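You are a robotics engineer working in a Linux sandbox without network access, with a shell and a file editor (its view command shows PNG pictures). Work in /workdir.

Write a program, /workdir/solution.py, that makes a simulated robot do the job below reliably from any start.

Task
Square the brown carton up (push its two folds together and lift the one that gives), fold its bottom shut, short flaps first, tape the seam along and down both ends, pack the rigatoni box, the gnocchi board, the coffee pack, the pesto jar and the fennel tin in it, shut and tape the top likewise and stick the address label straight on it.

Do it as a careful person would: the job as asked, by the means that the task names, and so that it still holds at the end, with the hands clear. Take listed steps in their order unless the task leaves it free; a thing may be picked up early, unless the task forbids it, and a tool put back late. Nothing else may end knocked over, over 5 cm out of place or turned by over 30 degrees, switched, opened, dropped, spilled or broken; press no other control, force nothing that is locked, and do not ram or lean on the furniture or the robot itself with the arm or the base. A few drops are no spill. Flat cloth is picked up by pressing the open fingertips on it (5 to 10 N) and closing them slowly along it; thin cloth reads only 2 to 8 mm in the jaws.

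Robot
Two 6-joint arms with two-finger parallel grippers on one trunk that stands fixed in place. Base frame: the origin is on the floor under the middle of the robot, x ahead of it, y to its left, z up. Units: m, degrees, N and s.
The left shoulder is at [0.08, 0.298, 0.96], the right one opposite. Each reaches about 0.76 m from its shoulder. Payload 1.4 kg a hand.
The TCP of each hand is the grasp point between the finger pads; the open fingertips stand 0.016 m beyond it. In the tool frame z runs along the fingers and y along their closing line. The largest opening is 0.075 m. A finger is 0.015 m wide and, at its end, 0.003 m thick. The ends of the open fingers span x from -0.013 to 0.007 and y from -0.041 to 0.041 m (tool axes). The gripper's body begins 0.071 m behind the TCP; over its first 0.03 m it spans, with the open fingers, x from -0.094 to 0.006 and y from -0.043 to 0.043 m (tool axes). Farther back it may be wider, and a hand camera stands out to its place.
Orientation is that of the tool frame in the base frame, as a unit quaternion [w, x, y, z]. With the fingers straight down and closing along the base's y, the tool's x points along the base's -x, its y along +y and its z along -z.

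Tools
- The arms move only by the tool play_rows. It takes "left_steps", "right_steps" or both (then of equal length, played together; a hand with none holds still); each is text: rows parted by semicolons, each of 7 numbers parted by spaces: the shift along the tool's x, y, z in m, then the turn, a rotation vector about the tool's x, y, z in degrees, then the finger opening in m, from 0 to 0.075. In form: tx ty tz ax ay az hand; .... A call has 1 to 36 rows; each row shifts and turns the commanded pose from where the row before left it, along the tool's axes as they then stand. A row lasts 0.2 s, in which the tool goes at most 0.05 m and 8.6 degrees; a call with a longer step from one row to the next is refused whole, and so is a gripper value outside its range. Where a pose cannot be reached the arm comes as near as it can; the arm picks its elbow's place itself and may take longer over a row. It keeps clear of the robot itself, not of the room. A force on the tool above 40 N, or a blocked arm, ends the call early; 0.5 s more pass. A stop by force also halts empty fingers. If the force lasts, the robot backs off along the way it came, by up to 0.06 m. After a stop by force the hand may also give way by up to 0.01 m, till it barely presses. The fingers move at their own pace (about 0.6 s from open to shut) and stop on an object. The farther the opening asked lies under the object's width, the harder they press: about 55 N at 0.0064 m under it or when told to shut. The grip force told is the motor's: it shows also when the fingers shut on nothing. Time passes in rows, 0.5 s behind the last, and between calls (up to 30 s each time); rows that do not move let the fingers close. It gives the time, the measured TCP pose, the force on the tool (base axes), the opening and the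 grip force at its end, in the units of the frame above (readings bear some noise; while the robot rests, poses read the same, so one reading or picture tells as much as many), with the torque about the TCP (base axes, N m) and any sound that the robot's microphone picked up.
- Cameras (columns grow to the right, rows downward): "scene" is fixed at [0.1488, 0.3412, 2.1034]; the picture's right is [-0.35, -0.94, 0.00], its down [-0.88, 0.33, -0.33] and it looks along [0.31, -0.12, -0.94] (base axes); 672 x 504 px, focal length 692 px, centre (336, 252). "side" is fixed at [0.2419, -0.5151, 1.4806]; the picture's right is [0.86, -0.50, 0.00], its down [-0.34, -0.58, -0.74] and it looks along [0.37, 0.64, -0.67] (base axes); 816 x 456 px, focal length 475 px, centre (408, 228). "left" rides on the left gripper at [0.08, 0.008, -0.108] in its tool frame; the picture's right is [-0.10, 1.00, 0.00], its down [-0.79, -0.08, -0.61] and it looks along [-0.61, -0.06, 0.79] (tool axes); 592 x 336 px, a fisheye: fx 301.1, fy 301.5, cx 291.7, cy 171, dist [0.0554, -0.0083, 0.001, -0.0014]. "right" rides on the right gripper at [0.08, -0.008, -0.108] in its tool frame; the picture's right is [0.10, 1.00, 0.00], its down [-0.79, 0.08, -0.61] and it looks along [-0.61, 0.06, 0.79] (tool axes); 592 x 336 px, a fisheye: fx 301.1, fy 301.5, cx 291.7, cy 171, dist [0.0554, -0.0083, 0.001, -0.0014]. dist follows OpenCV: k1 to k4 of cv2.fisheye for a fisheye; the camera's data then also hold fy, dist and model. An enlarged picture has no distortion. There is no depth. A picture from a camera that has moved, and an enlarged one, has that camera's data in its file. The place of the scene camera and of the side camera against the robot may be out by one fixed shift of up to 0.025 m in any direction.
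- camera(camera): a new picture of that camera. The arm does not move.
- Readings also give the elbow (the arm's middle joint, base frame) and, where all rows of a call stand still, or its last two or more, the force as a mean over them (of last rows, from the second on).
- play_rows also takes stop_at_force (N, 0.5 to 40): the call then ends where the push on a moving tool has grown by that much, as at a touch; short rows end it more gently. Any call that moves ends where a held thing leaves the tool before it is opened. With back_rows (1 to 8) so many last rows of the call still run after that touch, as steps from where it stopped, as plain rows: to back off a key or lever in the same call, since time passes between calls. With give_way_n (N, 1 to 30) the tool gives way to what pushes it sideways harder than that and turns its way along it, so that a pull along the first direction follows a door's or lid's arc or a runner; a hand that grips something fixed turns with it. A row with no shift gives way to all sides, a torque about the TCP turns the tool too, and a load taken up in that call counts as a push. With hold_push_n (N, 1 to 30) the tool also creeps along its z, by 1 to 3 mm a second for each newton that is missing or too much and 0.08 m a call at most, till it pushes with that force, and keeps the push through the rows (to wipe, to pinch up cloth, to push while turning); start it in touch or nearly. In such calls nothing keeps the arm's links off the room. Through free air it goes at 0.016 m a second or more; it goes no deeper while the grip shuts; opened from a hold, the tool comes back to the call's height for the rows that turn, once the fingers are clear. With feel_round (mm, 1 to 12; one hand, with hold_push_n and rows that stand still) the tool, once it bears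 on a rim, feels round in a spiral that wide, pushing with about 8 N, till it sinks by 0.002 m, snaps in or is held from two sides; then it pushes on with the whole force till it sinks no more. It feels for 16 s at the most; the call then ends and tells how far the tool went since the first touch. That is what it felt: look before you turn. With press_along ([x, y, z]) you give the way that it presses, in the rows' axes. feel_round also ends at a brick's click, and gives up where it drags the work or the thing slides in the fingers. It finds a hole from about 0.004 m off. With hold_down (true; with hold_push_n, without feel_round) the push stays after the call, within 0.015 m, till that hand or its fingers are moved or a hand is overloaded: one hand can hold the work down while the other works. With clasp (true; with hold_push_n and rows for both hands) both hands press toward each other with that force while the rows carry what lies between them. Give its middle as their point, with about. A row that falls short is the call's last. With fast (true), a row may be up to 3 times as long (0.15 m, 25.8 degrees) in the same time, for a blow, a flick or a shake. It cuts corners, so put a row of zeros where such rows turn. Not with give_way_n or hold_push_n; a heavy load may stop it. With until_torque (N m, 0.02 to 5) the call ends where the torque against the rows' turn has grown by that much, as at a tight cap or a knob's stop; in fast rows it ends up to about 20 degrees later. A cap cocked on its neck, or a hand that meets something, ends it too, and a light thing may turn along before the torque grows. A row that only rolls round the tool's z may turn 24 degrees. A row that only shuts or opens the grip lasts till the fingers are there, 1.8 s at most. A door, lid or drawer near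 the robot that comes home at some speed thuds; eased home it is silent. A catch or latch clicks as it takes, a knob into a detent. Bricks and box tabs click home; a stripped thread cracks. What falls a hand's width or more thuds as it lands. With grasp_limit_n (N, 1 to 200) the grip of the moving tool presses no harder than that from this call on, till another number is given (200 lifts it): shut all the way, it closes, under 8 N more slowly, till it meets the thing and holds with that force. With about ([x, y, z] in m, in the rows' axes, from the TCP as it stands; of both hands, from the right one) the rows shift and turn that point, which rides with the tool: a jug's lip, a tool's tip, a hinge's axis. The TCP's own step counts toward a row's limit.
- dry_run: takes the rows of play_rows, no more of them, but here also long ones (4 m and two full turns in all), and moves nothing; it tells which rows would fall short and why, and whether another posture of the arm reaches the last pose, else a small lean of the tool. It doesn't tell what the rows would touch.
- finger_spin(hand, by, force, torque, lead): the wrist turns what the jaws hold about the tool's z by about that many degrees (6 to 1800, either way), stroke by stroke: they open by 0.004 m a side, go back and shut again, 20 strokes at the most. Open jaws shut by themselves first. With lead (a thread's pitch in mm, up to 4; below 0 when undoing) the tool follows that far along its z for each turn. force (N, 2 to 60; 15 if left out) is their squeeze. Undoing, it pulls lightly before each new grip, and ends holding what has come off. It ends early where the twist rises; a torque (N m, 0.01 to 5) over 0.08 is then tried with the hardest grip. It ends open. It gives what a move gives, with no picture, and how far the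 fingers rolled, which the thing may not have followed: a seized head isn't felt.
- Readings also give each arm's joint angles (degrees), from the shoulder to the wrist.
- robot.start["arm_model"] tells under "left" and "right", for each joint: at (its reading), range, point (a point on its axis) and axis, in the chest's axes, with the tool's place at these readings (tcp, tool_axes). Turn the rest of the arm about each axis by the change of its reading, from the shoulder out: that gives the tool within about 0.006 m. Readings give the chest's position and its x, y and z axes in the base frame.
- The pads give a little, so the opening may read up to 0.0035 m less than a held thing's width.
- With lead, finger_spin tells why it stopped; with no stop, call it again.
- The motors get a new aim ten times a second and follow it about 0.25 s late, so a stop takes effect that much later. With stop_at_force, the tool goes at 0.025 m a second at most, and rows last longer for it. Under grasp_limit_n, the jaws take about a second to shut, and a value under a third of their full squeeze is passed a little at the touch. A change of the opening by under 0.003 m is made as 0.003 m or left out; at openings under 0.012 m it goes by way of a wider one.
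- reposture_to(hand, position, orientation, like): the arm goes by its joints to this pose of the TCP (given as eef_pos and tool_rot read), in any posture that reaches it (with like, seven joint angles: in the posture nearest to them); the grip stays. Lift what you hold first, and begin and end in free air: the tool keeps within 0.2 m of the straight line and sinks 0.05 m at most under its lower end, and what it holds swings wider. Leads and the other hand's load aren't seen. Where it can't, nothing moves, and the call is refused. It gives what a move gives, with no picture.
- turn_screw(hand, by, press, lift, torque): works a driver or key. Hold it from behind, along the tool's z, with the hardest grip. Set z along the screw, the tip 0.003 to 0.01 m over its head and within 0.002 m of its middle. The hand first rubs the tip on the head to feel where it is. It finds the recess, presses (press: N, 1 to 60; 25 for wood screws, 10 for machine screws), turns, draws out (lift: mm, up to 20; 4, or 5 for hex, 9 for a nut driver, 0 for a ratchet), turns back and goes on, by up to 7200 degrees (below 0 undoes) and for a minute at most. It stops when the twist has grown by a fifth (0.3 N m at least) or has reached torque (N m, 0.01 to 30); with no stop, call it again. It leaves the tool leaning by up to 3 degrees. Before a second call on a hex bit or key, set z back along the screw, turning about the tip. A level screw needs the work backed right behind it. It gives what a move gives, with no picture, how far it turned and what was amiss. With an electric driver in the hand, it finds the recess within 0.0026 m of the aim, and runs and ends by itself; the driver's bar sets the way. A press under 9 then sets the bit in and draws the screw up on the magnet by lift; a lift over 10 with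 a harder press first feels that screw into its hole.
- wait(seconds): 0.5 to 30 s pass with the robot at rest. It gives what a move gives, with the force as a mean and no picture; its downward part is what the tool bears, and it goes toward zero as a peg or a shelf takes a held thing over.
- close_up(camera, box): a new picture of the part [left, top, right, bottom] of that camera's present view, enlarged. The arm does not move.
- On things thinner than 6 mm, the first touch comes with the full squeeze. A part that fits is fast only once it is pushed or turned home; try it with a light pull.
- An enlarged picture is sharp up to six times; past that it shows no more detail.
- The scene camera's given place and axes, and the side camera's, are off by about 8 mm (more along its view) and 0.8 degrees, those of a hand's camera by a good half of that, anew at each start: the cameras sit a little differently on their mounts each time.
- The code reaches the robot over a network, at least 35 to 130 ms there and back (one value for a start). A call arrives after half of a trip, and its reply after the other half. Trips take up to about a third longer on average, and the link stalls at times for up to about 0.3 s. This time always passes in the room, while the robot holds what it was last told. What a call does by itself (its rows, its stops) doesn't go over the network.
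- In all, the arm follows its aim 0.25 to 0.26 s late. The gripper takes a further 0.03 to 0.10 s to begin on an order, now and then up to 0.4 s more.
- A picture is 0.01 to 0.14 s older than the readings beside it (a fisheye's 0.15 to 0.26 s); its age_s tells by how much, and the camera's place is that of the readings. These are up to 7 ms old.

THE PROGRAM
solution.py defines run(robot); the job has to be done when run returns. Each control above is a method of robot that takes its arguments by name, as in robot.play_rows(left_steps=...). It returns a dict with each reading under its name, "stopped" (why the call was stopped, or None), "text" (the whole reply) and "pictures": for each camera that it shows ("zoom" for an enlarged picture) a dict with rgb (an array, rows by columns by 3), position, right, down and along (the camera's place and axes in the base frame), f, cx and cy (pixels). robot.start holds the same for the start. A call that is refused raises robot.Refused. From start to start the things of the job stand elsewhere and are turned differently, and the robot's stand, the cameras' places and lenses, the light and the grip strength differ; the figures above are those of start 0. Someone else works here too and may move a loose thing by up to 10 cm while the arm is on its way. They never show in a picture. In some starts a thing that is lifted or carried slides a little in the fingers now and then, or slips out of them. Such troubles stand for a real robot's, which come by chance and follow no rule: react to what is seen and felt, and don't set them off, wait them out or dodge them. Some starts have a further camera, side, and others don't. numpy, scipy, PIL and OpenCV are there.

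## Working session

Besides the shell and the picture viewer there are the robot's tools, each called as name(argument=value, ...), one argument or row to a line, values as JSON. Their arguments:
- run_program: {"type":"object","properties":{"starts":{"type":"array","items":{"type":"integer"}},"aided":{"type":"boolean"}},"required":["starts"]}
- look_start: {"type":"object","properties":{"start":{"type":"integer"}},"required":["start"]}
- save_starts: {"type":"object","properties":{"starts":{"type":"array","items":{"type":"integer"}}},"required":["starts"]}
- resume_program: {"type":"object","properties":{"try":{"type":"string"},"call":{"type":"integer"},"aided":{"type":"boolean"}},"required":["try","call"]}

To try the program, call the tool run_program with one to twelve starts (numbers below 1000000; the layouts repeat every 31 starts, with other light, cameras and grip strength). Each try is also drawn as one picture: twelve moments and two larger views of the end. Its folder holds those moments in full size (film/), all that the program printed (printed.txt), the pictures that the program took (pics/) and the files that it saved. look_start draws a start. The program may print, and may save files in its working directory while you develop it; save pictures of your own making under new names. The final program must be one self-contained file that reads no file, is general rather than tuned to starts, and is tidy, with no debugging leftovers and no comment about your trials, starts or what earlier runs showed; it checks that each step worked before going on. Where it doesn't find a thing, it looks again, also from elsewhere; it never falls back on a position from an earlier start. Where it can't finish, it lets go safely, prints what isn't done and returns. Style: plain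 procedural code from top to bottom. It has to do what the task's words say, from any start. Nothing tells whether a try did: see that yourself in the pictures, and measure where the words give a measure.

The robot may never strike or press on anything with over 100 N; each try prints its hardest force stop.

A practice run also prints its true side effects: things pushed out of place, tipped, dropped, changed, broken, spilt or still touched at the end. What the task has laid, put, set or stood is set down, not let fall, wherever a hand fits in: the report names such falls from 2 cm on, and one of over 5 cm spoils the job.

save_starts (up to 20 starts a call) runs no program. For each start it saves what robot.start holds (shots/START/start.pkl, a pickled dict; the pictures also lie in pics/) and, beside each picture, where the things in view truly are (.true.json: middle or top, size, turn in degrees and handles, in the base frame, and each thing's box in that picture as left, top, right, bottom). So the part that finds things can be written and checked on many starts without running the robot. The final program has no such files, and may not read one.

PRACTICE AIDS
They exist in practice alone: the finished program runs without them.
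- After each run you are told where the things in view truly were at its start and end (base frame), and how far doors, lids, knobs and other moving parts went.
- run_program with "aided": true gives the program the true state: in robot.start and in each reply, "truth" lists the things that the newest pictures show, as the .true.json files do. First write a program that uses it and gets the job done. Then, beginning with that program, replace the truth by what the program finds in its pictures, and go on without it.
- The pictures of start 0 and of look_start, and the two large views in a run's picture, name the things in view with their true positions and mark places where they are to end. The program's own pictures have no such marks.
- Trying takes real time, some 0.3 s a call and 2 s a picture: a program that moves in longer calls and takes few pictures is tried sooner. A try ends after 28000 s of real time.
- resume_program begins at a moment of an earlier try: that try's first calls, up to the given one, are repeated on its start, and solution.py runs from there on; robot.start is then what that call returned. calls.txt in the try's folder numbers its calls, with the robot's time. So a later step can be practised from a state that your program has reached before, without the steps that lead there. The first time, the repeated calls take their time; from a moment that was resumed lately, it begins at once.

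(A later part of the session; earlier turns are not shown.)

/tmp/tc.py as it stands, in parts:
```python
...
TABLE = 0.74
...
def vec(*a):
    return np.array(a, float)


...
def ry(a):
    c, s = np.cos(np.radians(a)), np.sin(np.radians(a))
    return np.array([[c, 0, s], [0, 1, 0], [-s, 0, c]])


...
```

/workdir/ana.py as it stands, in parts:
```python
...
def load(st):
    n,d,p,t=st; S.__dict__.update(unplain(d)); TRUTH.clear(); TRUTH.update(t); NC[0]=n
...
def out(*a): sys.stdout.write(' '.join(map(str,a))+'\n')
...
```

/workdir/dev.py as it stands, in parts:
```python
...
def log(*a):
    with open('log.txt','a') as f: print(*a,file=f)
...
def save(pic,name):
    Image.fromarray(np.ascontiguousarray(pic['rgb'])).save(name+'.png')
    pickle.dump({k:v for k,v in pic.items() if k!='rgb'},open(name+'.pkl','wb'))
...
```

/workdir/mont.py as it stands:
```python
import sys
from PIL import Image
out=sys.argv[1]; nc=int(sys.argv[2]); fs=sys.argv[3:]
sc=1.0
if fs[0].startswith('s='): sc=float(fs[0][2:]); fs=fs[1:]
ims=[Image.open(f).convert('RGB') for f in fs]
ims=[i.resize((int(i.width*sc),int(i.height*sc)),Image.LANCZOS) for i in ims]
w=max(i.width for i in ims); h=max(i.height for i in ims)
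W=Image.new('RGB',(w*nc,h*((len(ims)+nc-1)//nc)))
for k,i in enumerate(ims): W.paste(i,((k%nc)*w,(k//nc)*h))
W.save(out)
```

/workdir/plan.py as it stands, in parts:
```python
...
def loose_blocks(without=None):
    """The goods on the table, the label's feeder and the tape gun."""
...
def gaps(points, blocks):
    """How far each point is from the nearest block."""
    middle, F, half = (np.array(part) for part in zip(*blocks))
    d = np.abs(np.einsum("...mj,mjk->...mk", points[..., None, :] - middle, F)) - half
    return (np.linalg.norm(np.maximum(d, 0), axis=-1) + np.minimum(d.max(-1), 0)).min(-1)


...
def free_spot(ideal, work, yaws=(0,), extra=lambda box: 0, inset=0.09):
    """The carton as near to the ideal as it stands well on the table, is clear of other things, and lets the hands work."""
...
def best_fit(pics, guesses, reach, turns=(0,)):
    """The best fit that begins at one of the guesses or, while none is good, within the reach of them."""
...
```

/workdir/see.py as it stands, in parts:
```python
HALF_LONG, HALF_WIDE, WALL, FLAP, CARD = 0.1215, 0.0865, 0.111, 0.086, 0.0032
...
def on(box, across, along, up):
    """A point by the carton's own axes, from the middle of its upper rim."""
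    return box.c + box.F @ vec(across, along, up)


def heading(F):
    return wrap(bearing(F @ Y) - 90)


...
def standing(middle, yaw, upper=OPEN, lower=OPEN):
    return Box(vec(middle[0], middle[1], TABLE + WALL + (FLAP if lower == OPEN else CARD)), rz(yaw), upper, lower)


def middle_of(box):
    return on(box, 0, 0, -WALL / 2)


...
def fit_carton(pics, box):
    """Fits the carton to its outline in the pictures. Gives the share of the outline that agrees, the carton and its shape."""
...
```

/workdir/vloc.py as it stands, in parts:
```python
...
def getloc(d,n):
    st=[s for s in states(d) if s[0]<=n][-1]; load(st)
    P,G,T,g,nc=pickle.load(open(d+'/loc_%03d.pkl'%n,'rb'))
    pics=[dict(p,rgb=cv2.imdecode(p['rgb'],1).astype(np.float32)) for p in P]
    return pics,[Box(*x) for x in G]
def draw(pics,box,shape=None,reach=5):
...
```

View /workdir/runs/076_start119/film.png

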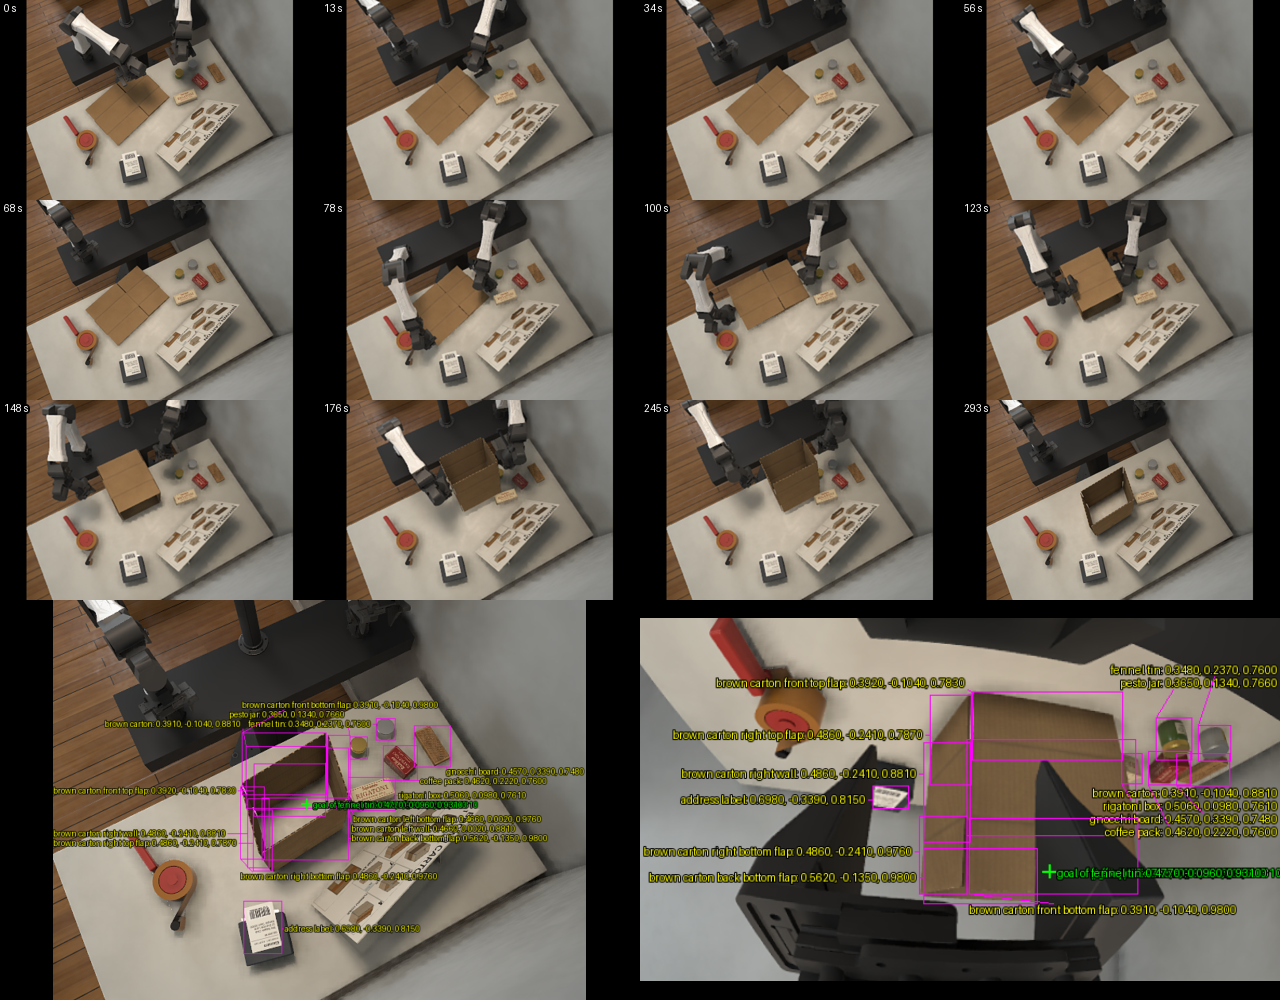

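```bash
cd /workdir; export OMP_NUM_THREADS=1 OPENBLAS_NUM_THREADS=1; cat vloc.py; sed -n '/^Box = /,/^def find_flat_carton/p' see.py | head -330; python3 vloc.py 076_119_114
```

```text
import sys
exec(open('ana.py').read())
def getloc(d,n):
    st=[s for s in states(d) if s[0]<=n][-1]; load(st)
    P,G,T,g,nc=pickle.load(open(d+'/loc_%03d.pkl'%n,'rb'))
    pics=[dict(p,rgb=cv2.imdecode(p['rgb'],1).astype(np.float32)) for p in P]
    return pics,[Box(*x) for x in G]
def draw(pics,box,shape=None,reach=5):
    ims=[]
    for pic in pics:
        im=np.clip(pic['rgb'],0,255).astype(np.uint8).copy()
        parts=slabs(box,0 if shape is None else shape-shape_of(box))
        _,_,uv,_,_=outline(pic,parts)
        sc=0.001*pic["f"]/np.linalg.norm(middle_of(box)-pic["position"])
        e=card_edges(pic,parts,max(3,reach*sc))
        for u in uv: cv2.circle(im,tuple(int(x) for x in u),2,(255,0,255),-1)
        for u in e[2]: cv2.circle(im,tuple(int(x) for x in u),2,(0,255,0),-1)
        ims.append(cv2.resize(im,(int(im.shape[1]*340/im.shape[0]),340)))
    return np.hstack(ims)
if __name__=='__main__':
    rows=[]
    for a in sys.argv[1:]:
        r,s,n=a.split('_'); d='runs/%s_start%s'%(r,s)
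        pics,G=getloc(d,int(n))
        for k,g in enumerate(G):
            f=best_fit(pics,[g],0.06); out(a,k,'lying' if is_lying(g) else 'stand',middle_of(g).round(3),'->',middle_of(f.box).round(3),round(heading(f.box.F)),'%.2f'%f.support,f.shape.round(0))
            if k<2: rows.append(draw(pics,f.box,f.shape))
    w=max(r.shape[1] for r in rows)
    Image.fromarray(np.vstack([np.pad(r,((0,0),(0,w-r.shape[1]),(0,0))) for r in rows])).save('v/m.png')
Box = namedtuple("Box", "c F upper lower angle", defaults=(OPEN, OPEN, 90))
Find = namedtuple("Find", "p yaw score")
Fit = namedtuple("Fit", "support box shape")


def on(box, across, along, up):
    """A point by the carton's own axes, from the middle of its upper rim."""
    return box.c + box.F @ vec(across, along, up)


def heading(F):
    return wrap(bearing(F @ Y) - 90)


def project(pic, P):
    c = (np.asarray(P, float) - pic["position"]) @ np.array([pic["right"], pic["down"], pic["along"]]).T
    if pic.get("model") == "fisheye":
        r = np.hypot(c[..., 0], c[..., 1]) + 1e-9
        t = np.minimum(np.arctan2(r, c[..., 2]), 1.5)
        k = t * (1 + sum(d * t ** (2 * i + 2) for i, d in enumerate(pic["dist"]))) / r
    else:
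        k = 1 / np.maximum(c[..., 2], 1e-6)
    return np.stack([pic["cx"] + pic["f"] * k * c[..., 0], pic["cy"] + pic.get("fy", pic["f"]) * k * c[..., 1]], -1)


def sample(image, uv):
    uv = np.clip(uv - 0.5, -9, 9999).astype(np.float32)
    return cv2.remap(image, uv[..., 0], uv[..., 1], cv2.INTER_LINEAR)


def shifted(pic, position, spin):
    return dict(pic, position=position, **{axis: spin @ pic[axis] for axis in ("right", "down", "along")})


def placed(pic, errors):
    """The picture with its camera where these errors put it. The last six are those of the camera's mount."""
    pic = pic.get("raw", pic)
    position, spin = pic["position"] + errors[-6:-3], turn(errors[-3:])
    if pic["name"] in SIDE:
        p0, R0 = pic["read"]
        p1, R1 = true_pose(pic["name"], p0, R0, errors)
        position, spin = p1 + R1 @ R0.T @ (pic["position"] - p0) + R1 @ errors[-6:-3], R1 @ spin @ R0.T
    return dict(shifted(pic, position, spin), raw=pic)


def developed(pic, camera):
    """Takes the colour cast out of a picture, blacks out the camera's own hand and places the camera."""
    pic = dict(pic, name=camera, red=pic["rgb"][..., 0], read=read_pose(camera) if camera in SIDE else None)
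    view, rgb = placed(pic, S.errors[camera]), pic["rgb"].astype(np.float32) + 1
    if camera in SIDE:
        p, R = pose(camera)
        half, hidden = width(camera) / 2, np.zeros(pic["rgb"].shape[:2], np.uint8)
        finger = [vec(0.008, half, 0.018), vec(0.008, half + 0.006, 0.018), vec(-0.014, half, 0.018),
                  vec(-0.003, half + 0.034, -0.062), vec(-0.08, half + 0.034, -0.062), vec(-0.08, half, -0.062),
                  vec(0.008, half, -0.062), vec(-0.014, half + 0.006, 0.018)]
        plate = [vec(x, y, z) for x in (-0.09, 0.008) for y in (-0.048, 0.048) for z in (-0.095, -0.06)]
        for part in (finger, finger * vec(1, -1, 1), plate):
            cv2.fillConvexPoly(hidden, cv2.convexHull(project(view, p + np.array(part) @ R.T).astype(np.int32)), 1)
        rgb[cv2.dilate(hidden, np.ones((15, 15), np.uint8)) > 0] = 0
    if camera not in S.white:
        table = np.stack(np.meshgrid(np.arange(0.33, 0.66, 0.01), np.arange(-0.5, 0.44, 0.01), [TABLE]), -1)[:, :, 0]
        colours = sample(rgb, project(view, table)).reshape(-1, 3)
        colours = colours[colours.min(1) > 1]
        white = np.median(colours[colours[:, 2] >= np.percentile(colours[:, 2], 75)], 0)
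        S.white[camera] = white / white[1]
    pic["rgb"] = view["rgb"] = rgb / S.white[camera].astype(np.float32)
    return view


def snap(camera, middle=None, radius=0.3):
    """A new picture; from the scene camera, an enlarged one of what lies within the radius of the middle."""
    if middle is None or camera in SIDE:
        return developed(call("camera", camera=camera)["pictures"][camera], camera)
    whole = S.overview
    size = vec(*whole["rgb"].shape[1::-1])
    half = np.minimum(size / 2, size / size[1] * radius * whole["f"] / np.linalg.norm(middle - whole["position"]))
    centre = np.clip(project(placed(whole, S.errors[camera]), middle), half, size - half)
    box = [int(v) for v in (*(centre - half), *(centre + half))]
    return developed(call("close_up", camera=camera, box=box)["pictures"]["zoom"], camera)


def adjust(misfit, x, spread, scale, rounds=3, prior=0.0):
    """Robust least squares for x, which is expected within the spread of the prior."""
    for _ in range(rounds):
        r = misfit(x)
        J = np.column_stack([(misfit(x + 0.001 * d) - r) / 0.001 for d in np.diag(spread)])
        w = 1 / (scale ** 2 + r ** 2)
        x = x - spread * np.linalg.solve(J.T @ (w[:, None] * J) + np.eye(len(x)), J.T @ (w * r) + (x - prior) / spread)
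    return x


def shape_of(box):
    """The angle between the walls, then how far the upper and the lower flaps are folded in: near, far, right, left."""
    return vec(box.angle, *box.upper, *box.lower)


def is_lying(box):
    return box.F[2, 0] > 0.5


def slabs(box, bent=0.0):
    """Walls and flaps as a corner and three edges each."""
    shape = shape_of(box) + bent
    across = 0.17 * vec(sin(shape[0]), -cos(shape[0]), 0)
    near = -across / 2 - 0.12 * Y
    parts = []
    for k, (start, run) in enumerate(((near + 0.24 * Y, -0.24 * Y), (near + across, 0.24 * Y),
                                      (near, across), (near + 0.24 * Y + across, -across))):
        along, low = unit(run), 0.004 * (k > 1)
        out = np.cross(along, Z)
        parts.append([start - 0.0025 * along - low * Z, run + 0.005 * along, (2 * low - WALL) * Z, CARD * out])
        for angle, hinge, up in ((shape[1 + k], -low * Z, Z), (shape[5 + k], (low - WALL) * Z, -Z)):
            face = sin(angle) * up + cos(angle) * out
            parts.append([start + hinge + 0.001 * along + CARD / 2 * (out - face), run - 0.002 * along,
                          FLAP * (cos(angle) * up - sin(angle) * out), CARD * face])
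    parts = np.array(parts) @ box.F.T
    parts[:, 0] += box.c
    if is_lying(box):
        parts[:, 0, 2] += TABLE + CARD + 0.085 * sin(shape[0]) - box.c[2]
    return parts


RIM = np.array([(1, *where, side) for t in np.linspace(0.08, 0.92, 8) for end in (0, 1) for side in (0, 1)
                for where in ((t, end), (end, t))])


def outline(pic, parts):
    """Points on the slabs' outline in a picture: their slab, their place on it, a step outward and their edge's length."""
    slab, spot = np.repeat(np.arange(len(parts)), len(RIM)), np.tile(RIM, (len(parts), 1))
    P = np.einsum("nk,nkj->nj", spot, parts[slab])
    edge = np.where(spot[:, 1:2] % 1 > 0, parts[slab, 1], parts[slab, 2])
    out = np.cross(edge, P - pic["position"])
    out *= np.sign((out * (P - parts[slab, 0] - parts[slab, 1:].sum(1) / 2)).sum(1, keepdims=True))
    out /= np.linalg.norm(out, axis=1, keepdims=True) + 1e-12
    inverse = np.linalg.inv(parts[:, 1:])
    eye = np.einsum("mj,mjk->mk", pic["position"] - parts[:, 0], inverse)
    free = np.ones(len(P), bool)
    for step in (0.0002, 0.008):
        ray = np.einsum("nj,mjk->nmk", P + step * out - pic["position"], inverse) + 1e-12
        a, b = -eye / ray, (1 - eye) / ray
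        free &= (np.minimum(a, b).max(2) > np.maximum(a, b).min(2)).all(1)
    uv = project(pic, P)
    along = project(pic, P + 0.01 * edge) - uv
    length = 100 * np.linalg.norm(along, axis=1) + 1e-12
    normal = 100 * along[:, ::-1] * vec(1, -1) / length[:, None]
    normal *= np.sign((normal * (project(pic, P + 0.001 * out) - uv)).sum(1, keepdims=True))
    free &= sample(pic["rgb"], uv[None])[0].min(1) > 1
    return slab[free], spot[free], uv[free], normal[free], length[free]


def brownness(rgb):
    return (rgb[..., 0] - rgb[..., 2]) / (rgb.sum(-1) + 20)


def card_edges(pic, parts, reach):
    """Looks across the outline, so many pixels each way, for where brown card ends on a pale ground.

    Gives the points that it found, and how many it should have found."""
    slab, spot, uv, normal, _ = outline(pic, parts)
    if len(uv) == 0:
        return slab, spot, uv, normal, 0
    steps = np.arange(-reach - 4, reach + 4.01, 0.5)
    rgb = sample(pic["rgb"], uv[:, None] + steps[:, None] * normal[:, None])
    inner, outer = rgb[:, :-16], rgb[:, 16:]
    fits = (brownness(inner) > 0.11) & (brownness(outer) < 0.06) & (outer[..., 2] > 1.05 * inner[..., 2])
    tint = rgb[..., 0] - 1.6 * rgb[..., 2]
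    fall = (tint[:, :-4] - tint[:, 4:])[:, 5:-5]
    strength = fall[:, 1:-1] * fits
    rows, best = np.arange(len(uv)), (strength / (1 + (steps[8:-8] / reach) ** 2)).argmax(1)
    a, b, c = (fall[rows, best + k] for k in range(3))
    off = steps[8 + best] + 0.5 * np.clip(0.5 * (a - c) / np.minimum(a - 2 * b + c, -1e-6), -1, 1)
    good = strength[rows, best] > 12
    ray = np.einsum("nk,nkj->nj", spot, parts[slab]) - pic["position"]
    before_table = pic["position"][0] + ray[:, 0] * (TABLE - pic["position"][2]) / np.minimum(ray[:, 2], -1e-6) > S.edge
    return slab[good], spot[good], (uv + off[:, None] * normal)[good], normal[good], (good | before_table).sum()


def edge_misfit(pic, parts, edges):
    slab, spot, uv, normal, _ = edges
    return ((project(pic, np.einsum("nk,nkj->nj", spot, parts[slab])) - uv) * normal).sum(1)


def moved(box, by):
    """The carton shifted on the table and turned."""
    return box._replace(c=box.c + vec(by[0], by[1], 0), F=rz(by[2]) @ box.F)


FINGER_END = vec(0.0047, 0.0398, 0.0148)
ARM_SPREAD = np.r_[[2.0] * 6, [0.012] * 3, [0.005] * 3, [0.5] * 3]
SCENE_SPREAD = np.r_[[0.018] * 3, [0.8] * 3]


def finger_ends(pic, errors):
    """Where the picture should show the ends of the wide open fingers."""
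    p, R = true_pose(pic["name"], *pic["read"], errors)
    return project(placed(pic, errors), p + FINGER_END * [[1, -1, 1], [1, 1, 1]] @ R.T)


def seen_finger_ends(pics):
    """The ends of the two dark shapes that stay in all pictures of one hand."""
    still = np.percentile([pic["red"] for pic in pics], 70, axis=0).astype(np.float32)
    ends = []
    for u, v in finger_ends(pics[0], np.zeros(15)).astype(int):
        part = cv2.resize(still[v - 30:v + 40, u - 40:u + 40], None, fx=4, fy=4)
        dark = part < (np.percentile(part, 2) + np.median(part)) / 2
        _, pieces, stats, _ = cv2.connectedComponentsWithStats(dark.astype(np.uint8))
        rows, columns = np.nonzero(pieces == 1 + stats[1:, cv2.CC_STAT_AREA].argmax())
        end = rows < rows.min() + 8
        ends.append((u - 40 + (columns[end].mean() + 0.5) / 4, v - 30 + (rows[end].mean() + 0.5) / 4))
    return np.array(ends)


def calibrate(pics, box):
    """Finds the errors of both arms and of the cameras from pictures of the flat carton; gives the carton."""
    parts, edges = slabs(box), []
    for pic in pics:
        def loose(x):
            return shifted(pic, pic["position"] + x[:3], turn(x[3:]))
        x = np.zeros(6)
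        for reach in (40, 30, 20, 10, 5, 3):
            found = card_edges(loose(x), parts, reach)
            x = adjust(lambda x: edge_misfit(loose(x), parts, found), x, np.r_[[0.015] * 3, [4.0] * 3], reach / 5)
        edges.append(found)

    def unpacked(x):
        errors = {"left": x[:15], "right": x[15:30], "scene": x[30:36]}
        return errors, [placed(pic, errors[pic["name"]]) for pic in pics], slabs(moved(box, x[36:]))

    def misfit(x):
        errors, views, parts = unpacked(x)
        fingers = [np.tile((finger_ends(own[h][0], errors[h]) - ends[h]).ravel(), 40) for h in SIDE]
        return np.concatenate([edge_misfit(view, parts, found) for view, found in zip(views, edges)] + fingers)

    own = {h: [pic for pic in pics if pic["name"] == h] for h in SIDE}
    ends = {h: seen_finger_ends(own[h]) for h in SIDE}
    x, spread = np.zeros(39), np.r_[ARM_SPREAD / 4, ARM_SPREAD / 4, SCENE_SPREAD, 0.05, 0.05, 5.0]
    for scale in (20, 8, 3, 1.5):
        x = adjust(misfit, x, spread, scale, 2)
    for reach in (8, 4):
        _, views, parts = unpacked(x)
        edges = [card_edges(view, parts, reach) for view in views]
        x = adjust(misfit, x, spread, 1.0, 2)
    S.errors, views, parts = unpacked(x)
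    support = {name: sum((np.abs(edge_misfit(view, parts, found)) < 1.5).sum() for view, found in zip(views, edges)
                         if view["name"] == name) / (1 + sum(found[4] for view, found in zip(views, edges) if view["name"] == name))
               for name in S.errors}
    return moved(box, x[36:]), support


def top_view(pic, middle, half, pixel):
    """The picture as seen from above on the level of the middle; rows run along x, columns along y."""
    xs, ys = (np.arange(-h, h + pixel / 2, pixel) for h in np.broadcast_to(half, 2))
    P = middle + np.stack(np.meshgrid(xs, ys, [0.0], indexing="ij"), -1)[:, :, 0]
    blur = 0.4 * pixel * pic["f"] / np.linalg.norm(middle - pic["position"])
    rgb, uv = pic["rgb"], project(pic, P)
    seen = cv2.erode((sample(rgb, uv).min(2) > 0.5).astype(np.uint8), np.ones((7, 7), np.uint8)) > 0
    return sample(cv2.GaussianBlur(rgb, (0, 0), max(blur, 0.3)), uv), seen, P


def edge_field(image):
    """The edges' directions, as the two parts of their doubled angle, and their strength."""
    gx, gy = (cv2.Sobel(image, cv2.CV_32F, *axis, scale=0.125).reshape(*image.shape[:2], -1) for axis in ((1, 0), (0, 1)))
    return (gx * gx - gy * gy).mean(2), (2 * gx * gy).mean(2), (gx * gx + gy * gy).mean(2)


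def footprint(size, yaw):
    """The corners of a rectangle with two sides, or points round a disc with a diameter alone."""
    if len(size) == 1:
        return np.array([rz(a) @ X * size[0] / 2 for a in range(0, 360, 15)])
    return np.array([rz(yaw) @ vec(a * size[0], b * size[1], 0) / 2 for a, b in ((1, 1), (-1, 1), (-1, -1), (1, -1))])


def stencil(points, pixel):
    """The hull of the points, and the band round it."""
    n = int(np.abs(points[:, :2]).max() / pixel) + 7
    fine = np.zeros((8 * n + 4, 8 * n + 4), np.uint8)
    cv2.fillConvexPoly(fine, cv2.convexHull(np.round(points[:, 1::-1] / pixel * 4 + 4 * n + 1.5).astype(np.int32)), 255)
    inside = cv2.resize(fine, None, fx=0.25, fy=0.25, interpolation=cv2.INTER_AREA).astype(np.float32) / 255
    return inside, cv2.dilate(inside, cv2.getStructuringElement(cv2.MORPH_ELLIPSE, (9, 9))) - inside


def match(pic, middle, half, pixel, size, colour, yaws, depth=0.0, allowed=None):
    """The best place for a level top of some colour, with sides of that depth. The score is 2 at the most."""
    rgb, seen, P = top_view(pic, middle, np.add(half, np.linalg.norm(size) / 2 + depth + 4 * pixel), pixel)
    a, b, strength = edge_field(cv2.GaussianBlur(np.log(rgb + 15), (0, 0), 0.7))
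    a, b = (part * seen / (strength + 0.015 ** 2) for part in (a, b))
    tinted = colour(rgb) * seen
    within = (np.abs(P - middle)[..., :2] <= np.add(half, 1e-6)).all(2) & (True if allowed is None else allowed(P))
    eye, best = pic["position"] - middle, Find(middle, 0.0, -9.0)
    for yaw in yaws if len(size) > 1 else [0]:
        top = footprint(size, yaw)
        inside, band = stencil(np.vstack([top, top + (eye - top) * depth / (eye[2] + depth)]), pixel)
        ka, kb, weight = edge_field(inside)
        score = sum(cv2.filter2D(image.astype(np.float32), -1, kernel, borderType=cv2.BORDER_CONSTANT) for image, kernel in
                    ((a, ka / weight.sum()), (b, kb / weight.sum()), (tinted, inside / inside.sum() - 0.5 * band / band.sum())))
        score = np.where(within, score, -9)
        at = np.unravel_index(score.argmax(), score.shape)
        if score[at] > best.score:
            best = Find(P[at], float(yaw), float(score[at]))
    return best


def tinted(green, blue):
    """A test for colours whose green and blue, as parts of their red, lie in these ranges."""
    def test(rgb):
        parts = (rgb[..., 1:] + 3) / (rgb[..., :1] + 3)
        low, high = np.transpose([green, blue])
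        return np.clip(np.minimum(parts - low, high - parts) / 0.04 + 0.5, 0, 1).prod(-1)
    return test


def pale(rgb):
    brightness = cv2.dilate(rgb.min(2), np.ones((3, 3), np.uint8))
    return np.clip(brightness / (np.percentile(brightness, 92) + 1) * 4 - 2.4, 0, 1) * tinted((0.92, 1.1), (0.92, 1.15))(rgb)


def unlike_table(rgb):
    colours = np.log(rgb + 15)
    return np.clip(np.abs(colours - np.median(colours[rgb.min(2) >= np.median(rgb.min(2))], 0)).max(2) / 0.1 - 1.7, 0, 1)


BROWN, RED = tinted((0.68, 0.87), (0.3, 0.66)), tinted((0.1, 0.68), (0.1, 0.64))
LABEL, LABEL_LEVEL = (0.114, 0.076), TABLE + 0.075
Good = namedtuple("Good", "size height depth colour")
GOODS = {"rigatoni box": Good((0.125, 0.052), 0.042, 0.042, tinted((0.8, 0.99), (0.66, 0.92))),
         "gnocchi board": Good((0.12, 0.052), 0.016, 0.016, tinted((0.68, 0.83), (0.36, 0.64))),
         "coffee pack": Good((0.085, 0.05), 0.04, 0.04, RED),
         "pesto jar": Good((0.05,), 0.053, 0.0, tinted((0.82, 0.97), (0.3, 0.66))),
         "fennel tin": Good((0.054,), 0.04, 0.0, tinted((0.97, 1.12), (1.025, 1.25)))}
TOPPLED = {"pesto jar": Good((0.053, 0.05), 0.027, 0.0, unlike_table), "fennel tin": Good((0.054, 0.04), 0.028, 0.0, unlike_table)}
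076_119_114 0 stand [ 0.37  -0.03   0.882] -> [ 0.368 -0.028  0.882] 3 0.42 [87.  0.  0. -0. -0.  0. -0.  0. -0.]
076_119_114 1 lying [ 0.4   -0.03   0.828] -> [ 0.332 -0.029  0.828] -2 0.50 [87.  0.  0.  1.  0.  0.  0.  0.  0.]
076_119_114 2 lying [ 0.439 -0.099  0.828] -> [ 0.389 -0.031  0.828] -1 0.32 [87.  0.  0.  1.  0.  0.  0. -0.  0.]
076_119_114 3 stand [ 0.37  -0.03   0.882] -> [ 0.382 -0.026  0.882] 17 0.36 [80.  0. -0. -0. -0.  0. -0.  0.  0.]
076_119_114 4 stand [ 0.37  -0.03   0.882] -> [ 0.37  -0.034  0.882] -20 0.29 [107.   0.   0.   0.  -0.   0.   0.   0.   0.]
```

View /workdir/v/m.png

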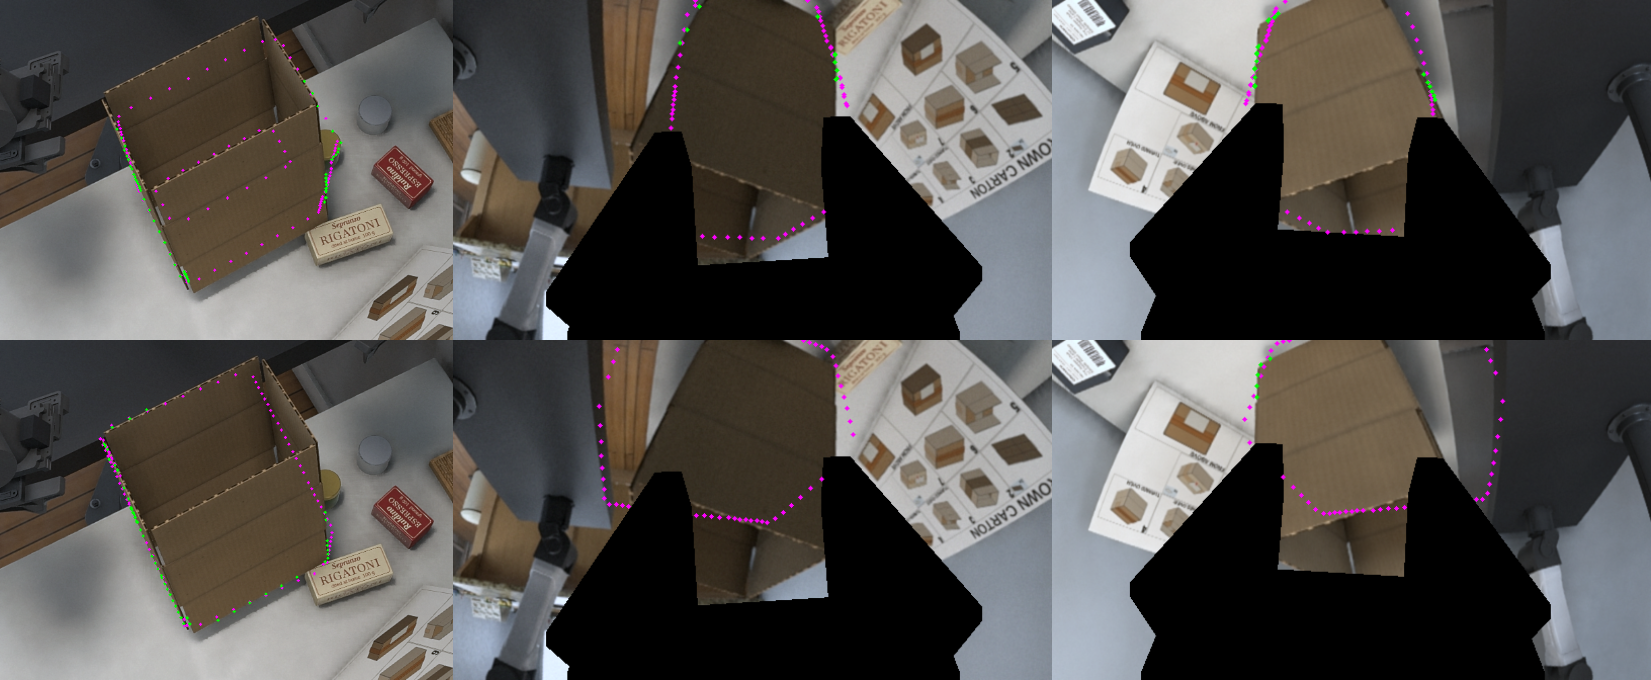

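```bash
cd /workdir; export OMP_NUM_THREADS=1 OPENBLAS_NUM_THREADS=1; sed -n '/^def outline_seen/,/^def find_flat/p' see.py | head -90; grep -n "def peek" -A22 dev.py; cat > a1.py <<'E'
exec(open('ana.py').read())
import glob
for d in sorted(glob.glob('runs/07[456]_*'))[int(sys.argv[1])::2]:
    try: load(pickle.load(open(d+'/mark_s1.pkl','rb')))
    except Exception: continue
    L=open(d+'/log.txt',errors='ignore').read().split('\n'); i=[k for k,l in enumerate(L) if l.startswith('<s1')][0]; j=([k for k,l in enumerate(L) if l.startswith('<s2')]+[len(L)])[0]
    g=free_spot(standing((0.42, -0.04), 0), folding, (0, -10, 10), inset=0.12)
    rim=lambda f: np.array([on(g,a,b,0)*vec(1,1,0)+0.75*Z for a in np.linspace(-HALF_WIDE,HALF_WIDE+f,12) for b in np.linspace(-HALF_LONG,HALF_LONG,15)])
    out(d[-3:],'%.0f,%.0f/%.0f'%(*g.c[:2]*100,heading(g.F)),[int(1000*gaps(rim(f),loose_blocks()).min()) for f in (0,0.03,0.06)],[l.split()[1:3] for l in L[i:j] if l.startswith('L')])
E
python3 a1.py 0 > o0.txt & python3 a1.py 1 > o1.txt; wait; cat o0.txt o1.txt | tr -d "'"; python3 mont.py v/m.png 4 s=0.55 runs/076_start119/p101_hang.png $(ls runs/076_start12[0-3]/p*_hang.png | awk -F/ '!s[$2]++' | head -3)
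```

```text
def outline_seen(pic, parts, scale):
    """How many millimetres of the outline have card within and something else without, and how many no arm hides."""
    _, _, uv, normal, length = outline(pic, parts)
    if len(uv) == 0:
        return vec(0, 0)
    steps = (3 * scale + 4) * vec(-1, -0.83, 0.83, 1)
    rgb = sample(cv2.GaussianBlur(pic["rgb"], (0, 0), 0.8), uv[:, None] + steps[:, None] * normal[:, None])
    inner, outer = rgb[:, :2].mean(1), rgb[:, 2:].mean(1)
    differs = (np.linalg.norm(np.log((inner + 10) / (outer + 10)), axis=1) > 0.3) | (brownness(inner) > brownness(outer) + 0.05)
    grey = np.maximum(abs(brownness(inner)), abs(brownness(outer))) < 0.04
    hidden = grey & (inner.mean(1) < 0.6 * np.percentile(outer.mean(1), 75)) & (pic["name"] == "scene")
    return vec(length[differs & (brownness(inner) > 0.07)].sum(), length[~hidden].sum()) / scale


def fit_carton(pics, box):
    """Fits the carton to its outline in the pictures. Gives the share of the outline that agrees, the carton and its shape."""
    def misfit(x):
        parts = slabs(moved(box, x), x[3:])
        return np.concatenate([edge_misfit(pic, parts, found) / scale for pic, found, scale in zip(pics, edges, pixels)])

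    pixels = [0.001 * pic["f"] / np.linalg.norm(middle_of(box) - pic["position"]) for pic in pics]
    loose = np.r_[8.0 * (box.lower != SHUT), [3.0 + 17 * (0 < a < 90) for a in box.upper], [2.0 * (box.lower == OPEN)] * 4]
    x, spread = np.zeros(12), np.r_[0.02, 0.02, 8.0, loose] / 5 + 1e-6
    for millimetres in (45, 35, 25, 16, 10, 7, 5):
        edges = [card_edges(pic, slabs(moved(box, x), x[3:]), max(3.0, millimetres * scale)) for pic, scale in zip(pics, pixels)]
        x = adjust(misfit, x, spread, max(1.5, millimetres / 5), 2)
    seen, whole = sum(outline_seen(pic, slabs(moved(box, x), x[3:]), scale) for pic, scale in zip(pics, pixels))
    close = (np.abs(misfit(x)) < 3).sum() / (1 + sum(found[4] for found in edges))
    return Fit(0.75 * seen / (whole + 1) + 0.25 * close, moved(box, x), shape_of(box) + x[3:])


def near_table_edge(pic):
    """How far ahead the pale table top begins."""
    rgb, seen, P = top_view(pic, vec(0.35, -0.05, TABLE), (0.3, 0.5), 0.005)
    plain = (tinted((0.92, 1.08), (0.88, 1.12))(rgb) > 0.5) & (rgb[..., 2] > 0.6 * np.percentile(rgb[seen][:, 2], 85))
    share = (plain & seen).sum(1) / (seen.sum(1) + 1)
    return P[np.cumsum(share - 0.2).argmin(), 0, 0]


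def tape_marks(pic, box, places):
    """How much the colour beside the seam differs from that farther out, on its fainter side, at places given as along and up."""
    P = np.array([[on(box, across, *place) for across in np.arange(-0.049, 0.05, 0.002)] for place in places])
    colours = np.log(sample(cv2.GaussianBlur(pic["rgb"], (0, 0), 1), project(pic, P)) + 10)
    change = np.array([side[:, 18:23].mean(1) - side[:, 1:8].mean(1) for side in (colours, colours[:, ::-1])])
    return np.linalg.norm(change - 0.75 * change.mean(2, keepdims=True), axis=2).min(0)


def find_hub(pic, near, half):
    """The red disc in the middle of the tape gun's roll."""
    rough = match(pic, vec(near[0], near[1], TABLE + 0.052), half, 0.003, (0.074,), RED, None)
    return match(pic, rough.p, 0.006, 0.001, (0.074,), RED, None)


def find_handle(pic, hub):
    """The tape gun's red handle; its yaw points toward the roll."""
    rough = match(pic, hub, 0.15, 0.003, (0.132, 0.024), RED, range(0, 180, 6), 0.035,
                  lambda P: np.abs(np.linalg.norm(P - hub, axis=-1) - 0.13) < 0.015)
    found = match(pic, rough.p, 0.012, 0.001, (0.132, 0.024), RED, rough.yaw + np.arange(-6, 7), 0.035)
    return found._replace(yaw=wrap(found.yaw + 180 * ((hub - found.p) @ rz(found.yaw) @ X < 0)))


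def find_roller(box, along):
    """Looks along the seam from the left hand. Gives how far the roller's tape is beside it and above its far end, and a score."""
    def patch(breadth, height, aside, above):
        return np.roll(cv2.blur(np.clip(warmth / 0.4, 0, 1), (height, breadth)), (-aside, -above), (0, 1))

    raw = call("camera", camera="left")["pictures"]["left"]
    P = np.stack(np.meshgrid(np.arange(-0.07, 0.07, 0.001), [along], np.arange(-0.05, 0.09, 0.001)), -1)[0]
    uv = project(developed(raw, "left"), box.c + P @ box.F.T)
    red, _, blue = np.moveaxis(sample(raw["rgb"], uv) / S.white["left"], 2, 0)
    warmth = (red - blue) / (red + blue + 20)
    profile = np.percentile(warmth[15:110], 75, axis=0)
    plain = profile < 0.5 * np.median(profile[:12])
    edge = plain[:55].argmax()
    score = patch(47, 7, 0, 4) - 0.5 * patch(61, 7, 0, -4) - 0.25 * (patch(5, 7, -28, 4) + patch(5, 7, 28, 4))
    score = score[35:105, edge + 4:-8]
    i, j = np.unravel_index(score.argmax(), score.shape)
    return P[35 + i, 0, 0], 0.001 * (j + 4), score[i, j] * plain[edge]


def find_label(pic, near, half, level):
    """The white label; its yaw is that of its length, away from the right shoulder."""
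    rough = match(pic, vec(near[0], near[1], level), half, 0.003, LABEL, pale, range(0, 180, 6))
    found = match(pic, rough.p, 0.008, 0.0008, LABEL, pale, rough.yaw + np.arange(-6, 7))
    outward = bearing(found.p - vec(0.06, -0.3, 0))
    return found._replace(yaw=outward + wrap(2 * (found.yaw - outward)) / 2)
79:def peek(n,always=0,c=None,half=0.36):
80-    NP[0]+=1
81-    if always or PEEK[0] is None or n in PEEK[0]:
82-        shot('p%03d_%s'%(NC[0],n),'side',getattr(S,'focus',vec(0.42,-0.07,0.86)) if c is None else c,half); log('%d:%s'%(NC[0],n),*([angles()] if always else []))
83-def gauge(p):
84-    G,a,b=S.gauge; return b+G@(vec(*p)-a)
85-_study_carton=study_carton
86-def study_carton():
87-    snapshot(); TRUTH.update({t['name']:dict(t,call=0) for t in S.robot.start.get('truth',[])})
88-    box=_study_carton(); S.gauge=(np.eye(3),ZERO,ZERO)
89-    if 'brown carton' in TRUTH:
90-        c=TRUTH['brown carton']; F=rz(c['yaw']+90); S.gauge=(rz(heading(box.F))@F.T,vec(*c['centre'][:2],0)-0.085*F@Y,middle_of(box)*vec(1,1,0))
91-    log('cal',(S.gauge[2]-S.gauge[1])*1000,'%.1f'%bearing(S.gauge[0]@X),[S.errors[h][:6].round(1) for h in SIDE]); return box
92-_carton_pictures=carton_pictures; KEPT=[None]
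93-def carton_pictures(box):
94-    KEPT[0]=_carton_pictures(box); return KEPT[0]
95-def packed(pic): return dict({k:v for k,v in pic.items() if k not in('raw','red')},rgb=cv2.imencode('.png',np.clip(np.where(pic['rgb']>0,np.maximum(pic['rgb'],2),0),0,255).astype(np.uint8))[1])
96-_locate=locate
97-def locate(*guesses):
98-    box=guesses[0]; s=''; tm=None; r=None
99-    try: r=_locate(*guesses)
100-    finally: pickle.dump(([packed(p) for p in KEPT[0]],[tuple(b) for b in guesses],dict(TRUTH),S.gauge,NC[0]),open('loc_%03d.pkl'%NC[0],'wb'))
101-    m=middle_of(r.box); S.focus=m; k=[all(np.all(a==b) for a,b in zip(g[2:],r.box[2:])) and is_lying(g)==is_lying(r.box) for g in guesses].index(True)
101 42,-7/0 [23, 2, 1] [[41,-7/4, s0.38]]
103 42,-4/0 [123, 122, 123] [[41,-4/1, s0.84]]
105 42,-4/0 [75, 50, 32] [[41,-4/2, s0.87]]
t94 46,-12/0 [18, 18, 18] [[39,-11/-1, g1]]
t96 44,-4/0 [90, 83, 83] [[44,-4/2, s0.66]]
t98 42,-4/0 [42, 42, 42] [[41,-4/1, g3]]
106 42,-4/0 [50, 50, 50] [[40,-4/5, s0.88]]
108 42,-5/0 [24, 24, 25] [[42,-5/2, s0.90]]
111 42,-5/0 [19, 19, 19] [[44,-7/1, s0.97], [39,-5/3, g3]]
113 42,-4/0 [54, 54, 54] [[41,-4/1, s0.90]]
115 42,-4/0 [97, 81, 70] [[42,-4/0, g3]]
124 45,-4/0 [130, 117, 87] [[45,-4/2, s0.82]]
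117 42,-4/0 [57, 49, 42] [[41,-4/2, s0.83]]
119 37,-3/0 [19, -8, -10] [[44,-10/1, s0.95], [33,-3/-2, g1]]
121 42,-4/0 [45, 17, -10] [[44,-7/0, s0.96], [41,-4/1, s0.89]]
123 42,-4/0 [35, 11, -9] [[42,-8/4, s0.68], [41,-4/-2, s0.97]]
131 42,-4/0 [22, 22, 4] [[43,-7/1, s0.96], [41,-4/4, s0.88]]
143 42,-4/0 [37, 37, 37] [[49,-7/0, s0.96], [41,-4/1, s0.89]]
102 42,-4/0 [75, 52, 22] [[41,-4/2, s0.76]]
104 42,-4/0 [127, 97, 67] [[40,-4/3, s0.55]]
t93 45,-4/0 [132, 118, 88] [[45,-4/0, s0.53]]
t95 42,-4/0 [104, 104, 87] [[41,-4/4, g3]]
t97 42,-4/0 [26, -2, -10] [[44,-7/1, s0.85], [41,-4/0, s0.73]]
t99 42,-8/0 [19, 19, 19] [[44,-7/1, s0.92], [41,-7/2, s0.89]]
107 49,-5/0 [127, 115, 104] [[49,-5/1, g3]]
110 42,-4/0 [55, 55, 53] [[41,-4/-0, s0.90]]
112 42,-4/0 [31, 31, 31] [[49,-7/1, s0.98], [41,-4/2, s0.95]]
114 42,-4/0 [33, 33, 33] [[41,-4/4, s0.92]]
116 42,-4/0 [70, 47, 18] [[44,-7/1, s0.96], [41,-4/6, g3], [42,-4/0, s0.90]]
125 46,-7/0 [19, 20, 20] [[45,-7/3, s0.92]]
118 45,-4/0 [137, 108, 80] [[44,-4/4, g3]]
120 42,-4/0 [114, 114, 107] [[41,-4/1, s0.89]]
122 42,-4/0 [40, 40, 21] [[41,-4/1, s0.89]]
127 44,-4/0 [88, 80, 80] [[44,-4/1, s0.90]]
134 42,-4/0 [122, 122, 122] [[41,-4/1, s0.89]]
146 42,-4/0 [95, 78, 67] [[42,-4/-1, s0.91]]
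```

View /workdir/v/m.png

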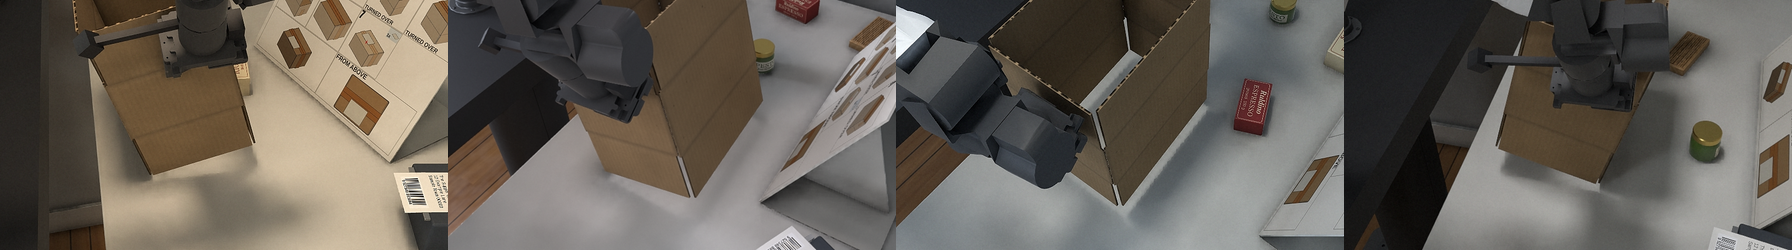

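```bash
cd /workdir; export OMP_NUM_THREADS=1 OPENBLAS_NUM_THREADS=1; grep -n "^def standing" -A8 see.py plan.py; grep -n "^def lying" -A6 see.py plan.py;  grep -n "^def middle_of" -A3 see.py plan.py; cat > a1.py <<'E'
import sys; sys.argv=['x']
exec(open('vloc.py').read().split("if __name__")[0])
def leaning(box, angle):
    foot = on(box, -HALF_WIDE, 0, 0) * vec(1, 1, 0) + TABLE * Z
    spin = box.F @ ry(-angle) @ box.F.T
    return box._replace(c=foot + spin @ (box.c - foot), F=spin @ box.F)
pics,G=getloc('runs/076_start119',114); rows=[]
for a in (6,10,14,18):
    f=best_fit(pics,[leaning(G[0],a)],0.06); out(a,'%.2f'%f.support,middle_of(f.box).round(3),round(heading(f.box.F)),f.shape[0].round())
    if a==14: rows.append(draw(pics,f.box,f.shape))
pics,G=getloc('runs/076_start119',130)
for a in (90,68,112):
    f=best_fit(pics,[standing((0.44,-0.1),0)._replace(angle=a)],0.06); out(a,'%.2f'%f.support,middle_of(f.box).round(3),round(heading(f.box.F)),f.shape[0].round())
    if a==68: rows.append(draw(pics,f.box,f.shape))
w=max(r.shape[1] for r in rows)
Image.fromarray(np.vstack([np.pad(r,((0,0),(0,w-r.shape[1]),(0,0))) for r in rows])).save('v/m.png')
for s,n in ((120,None),(121,None),(123,None)):
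    d='runs/076_start%d'%s; L=open(d+'/log.txt',errors='ignore').read().split('\n'); j=[k for k,l in enumerate(L) if l.startswith('<s2')][0]
    n=int([l for l in L[:j] if l.startswith('L')][-1].split()[0][1:]); pics,G=getloc(d,n)
    out(s,['%.2f'%fit_carton(pics,leaning(G[0],a)).support for a in (0,6,10,14)])
E
python3 a1.py
```

```text
see.py:351:def standing(middle, yaw, upper=OPEN, lower=OPEN):
see.py-352-    return Box(vec(middle[0], middle[1], TABLE + WALL + (FLAP if lower == OPEN else CARD)), rz(yaw), upper, lower)
see.py-353-
see.py-354-
see.py-355-def middle_of(box):
see.py-356-    return on(box, 0, 0, -WALL / 2)
see.py-357-
see.py-358-
see.py-359-def find_flat_carton(pic):
see.py:345:def lying(middle, yaw, angle=90, lower=OPEN):
see.py-346-    """The carton on its side with its upper end toward the robot, for some angle between its walls."""
see.py-347-    F = rz(yaw) @ ry(-90)
see.py-348-    return Box(vec(middle[0], middle[1], TABLE + CARD + 0.085 * sin(angle)) + WALL / 2 * F @ Z, F, OPEN, lower, angle)
see.py-349-
see.py-350-
see.py-351-def standing(middle, yaw, upper=OPEN, lower=OPEN):
see.py:355:def middle_of(box):
see.py-356-    return on(box, 0, 0, -WALL / 2)
see.py-357-
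see.py-358-
6 0.51 [ 0.363 -0.028  0.89 ] 4 86.0
10 0.69 [ 0.361 -0.029  0.894] 3 86.0
14 0.87 [ 0.36  -0.03   0.898] 3 86.0
18 0.74 [ 0.359 -0.03   0.901] 2 87.0
90 0.93 [ 0.482 -0.111  0.882] 6 75.0
68 0.93 [ 0.482 -0.111  0.882] 6 74.0
112 0.56 [ 0.489 -0.159  0.882] 7 109.0
120 ['0.88', '0.59', '0.47', '0.37']
121 ['0.90', '0.55', '0.42', '0.20']
123 ['0.97', '0.61', '0.40', '0.35']
```

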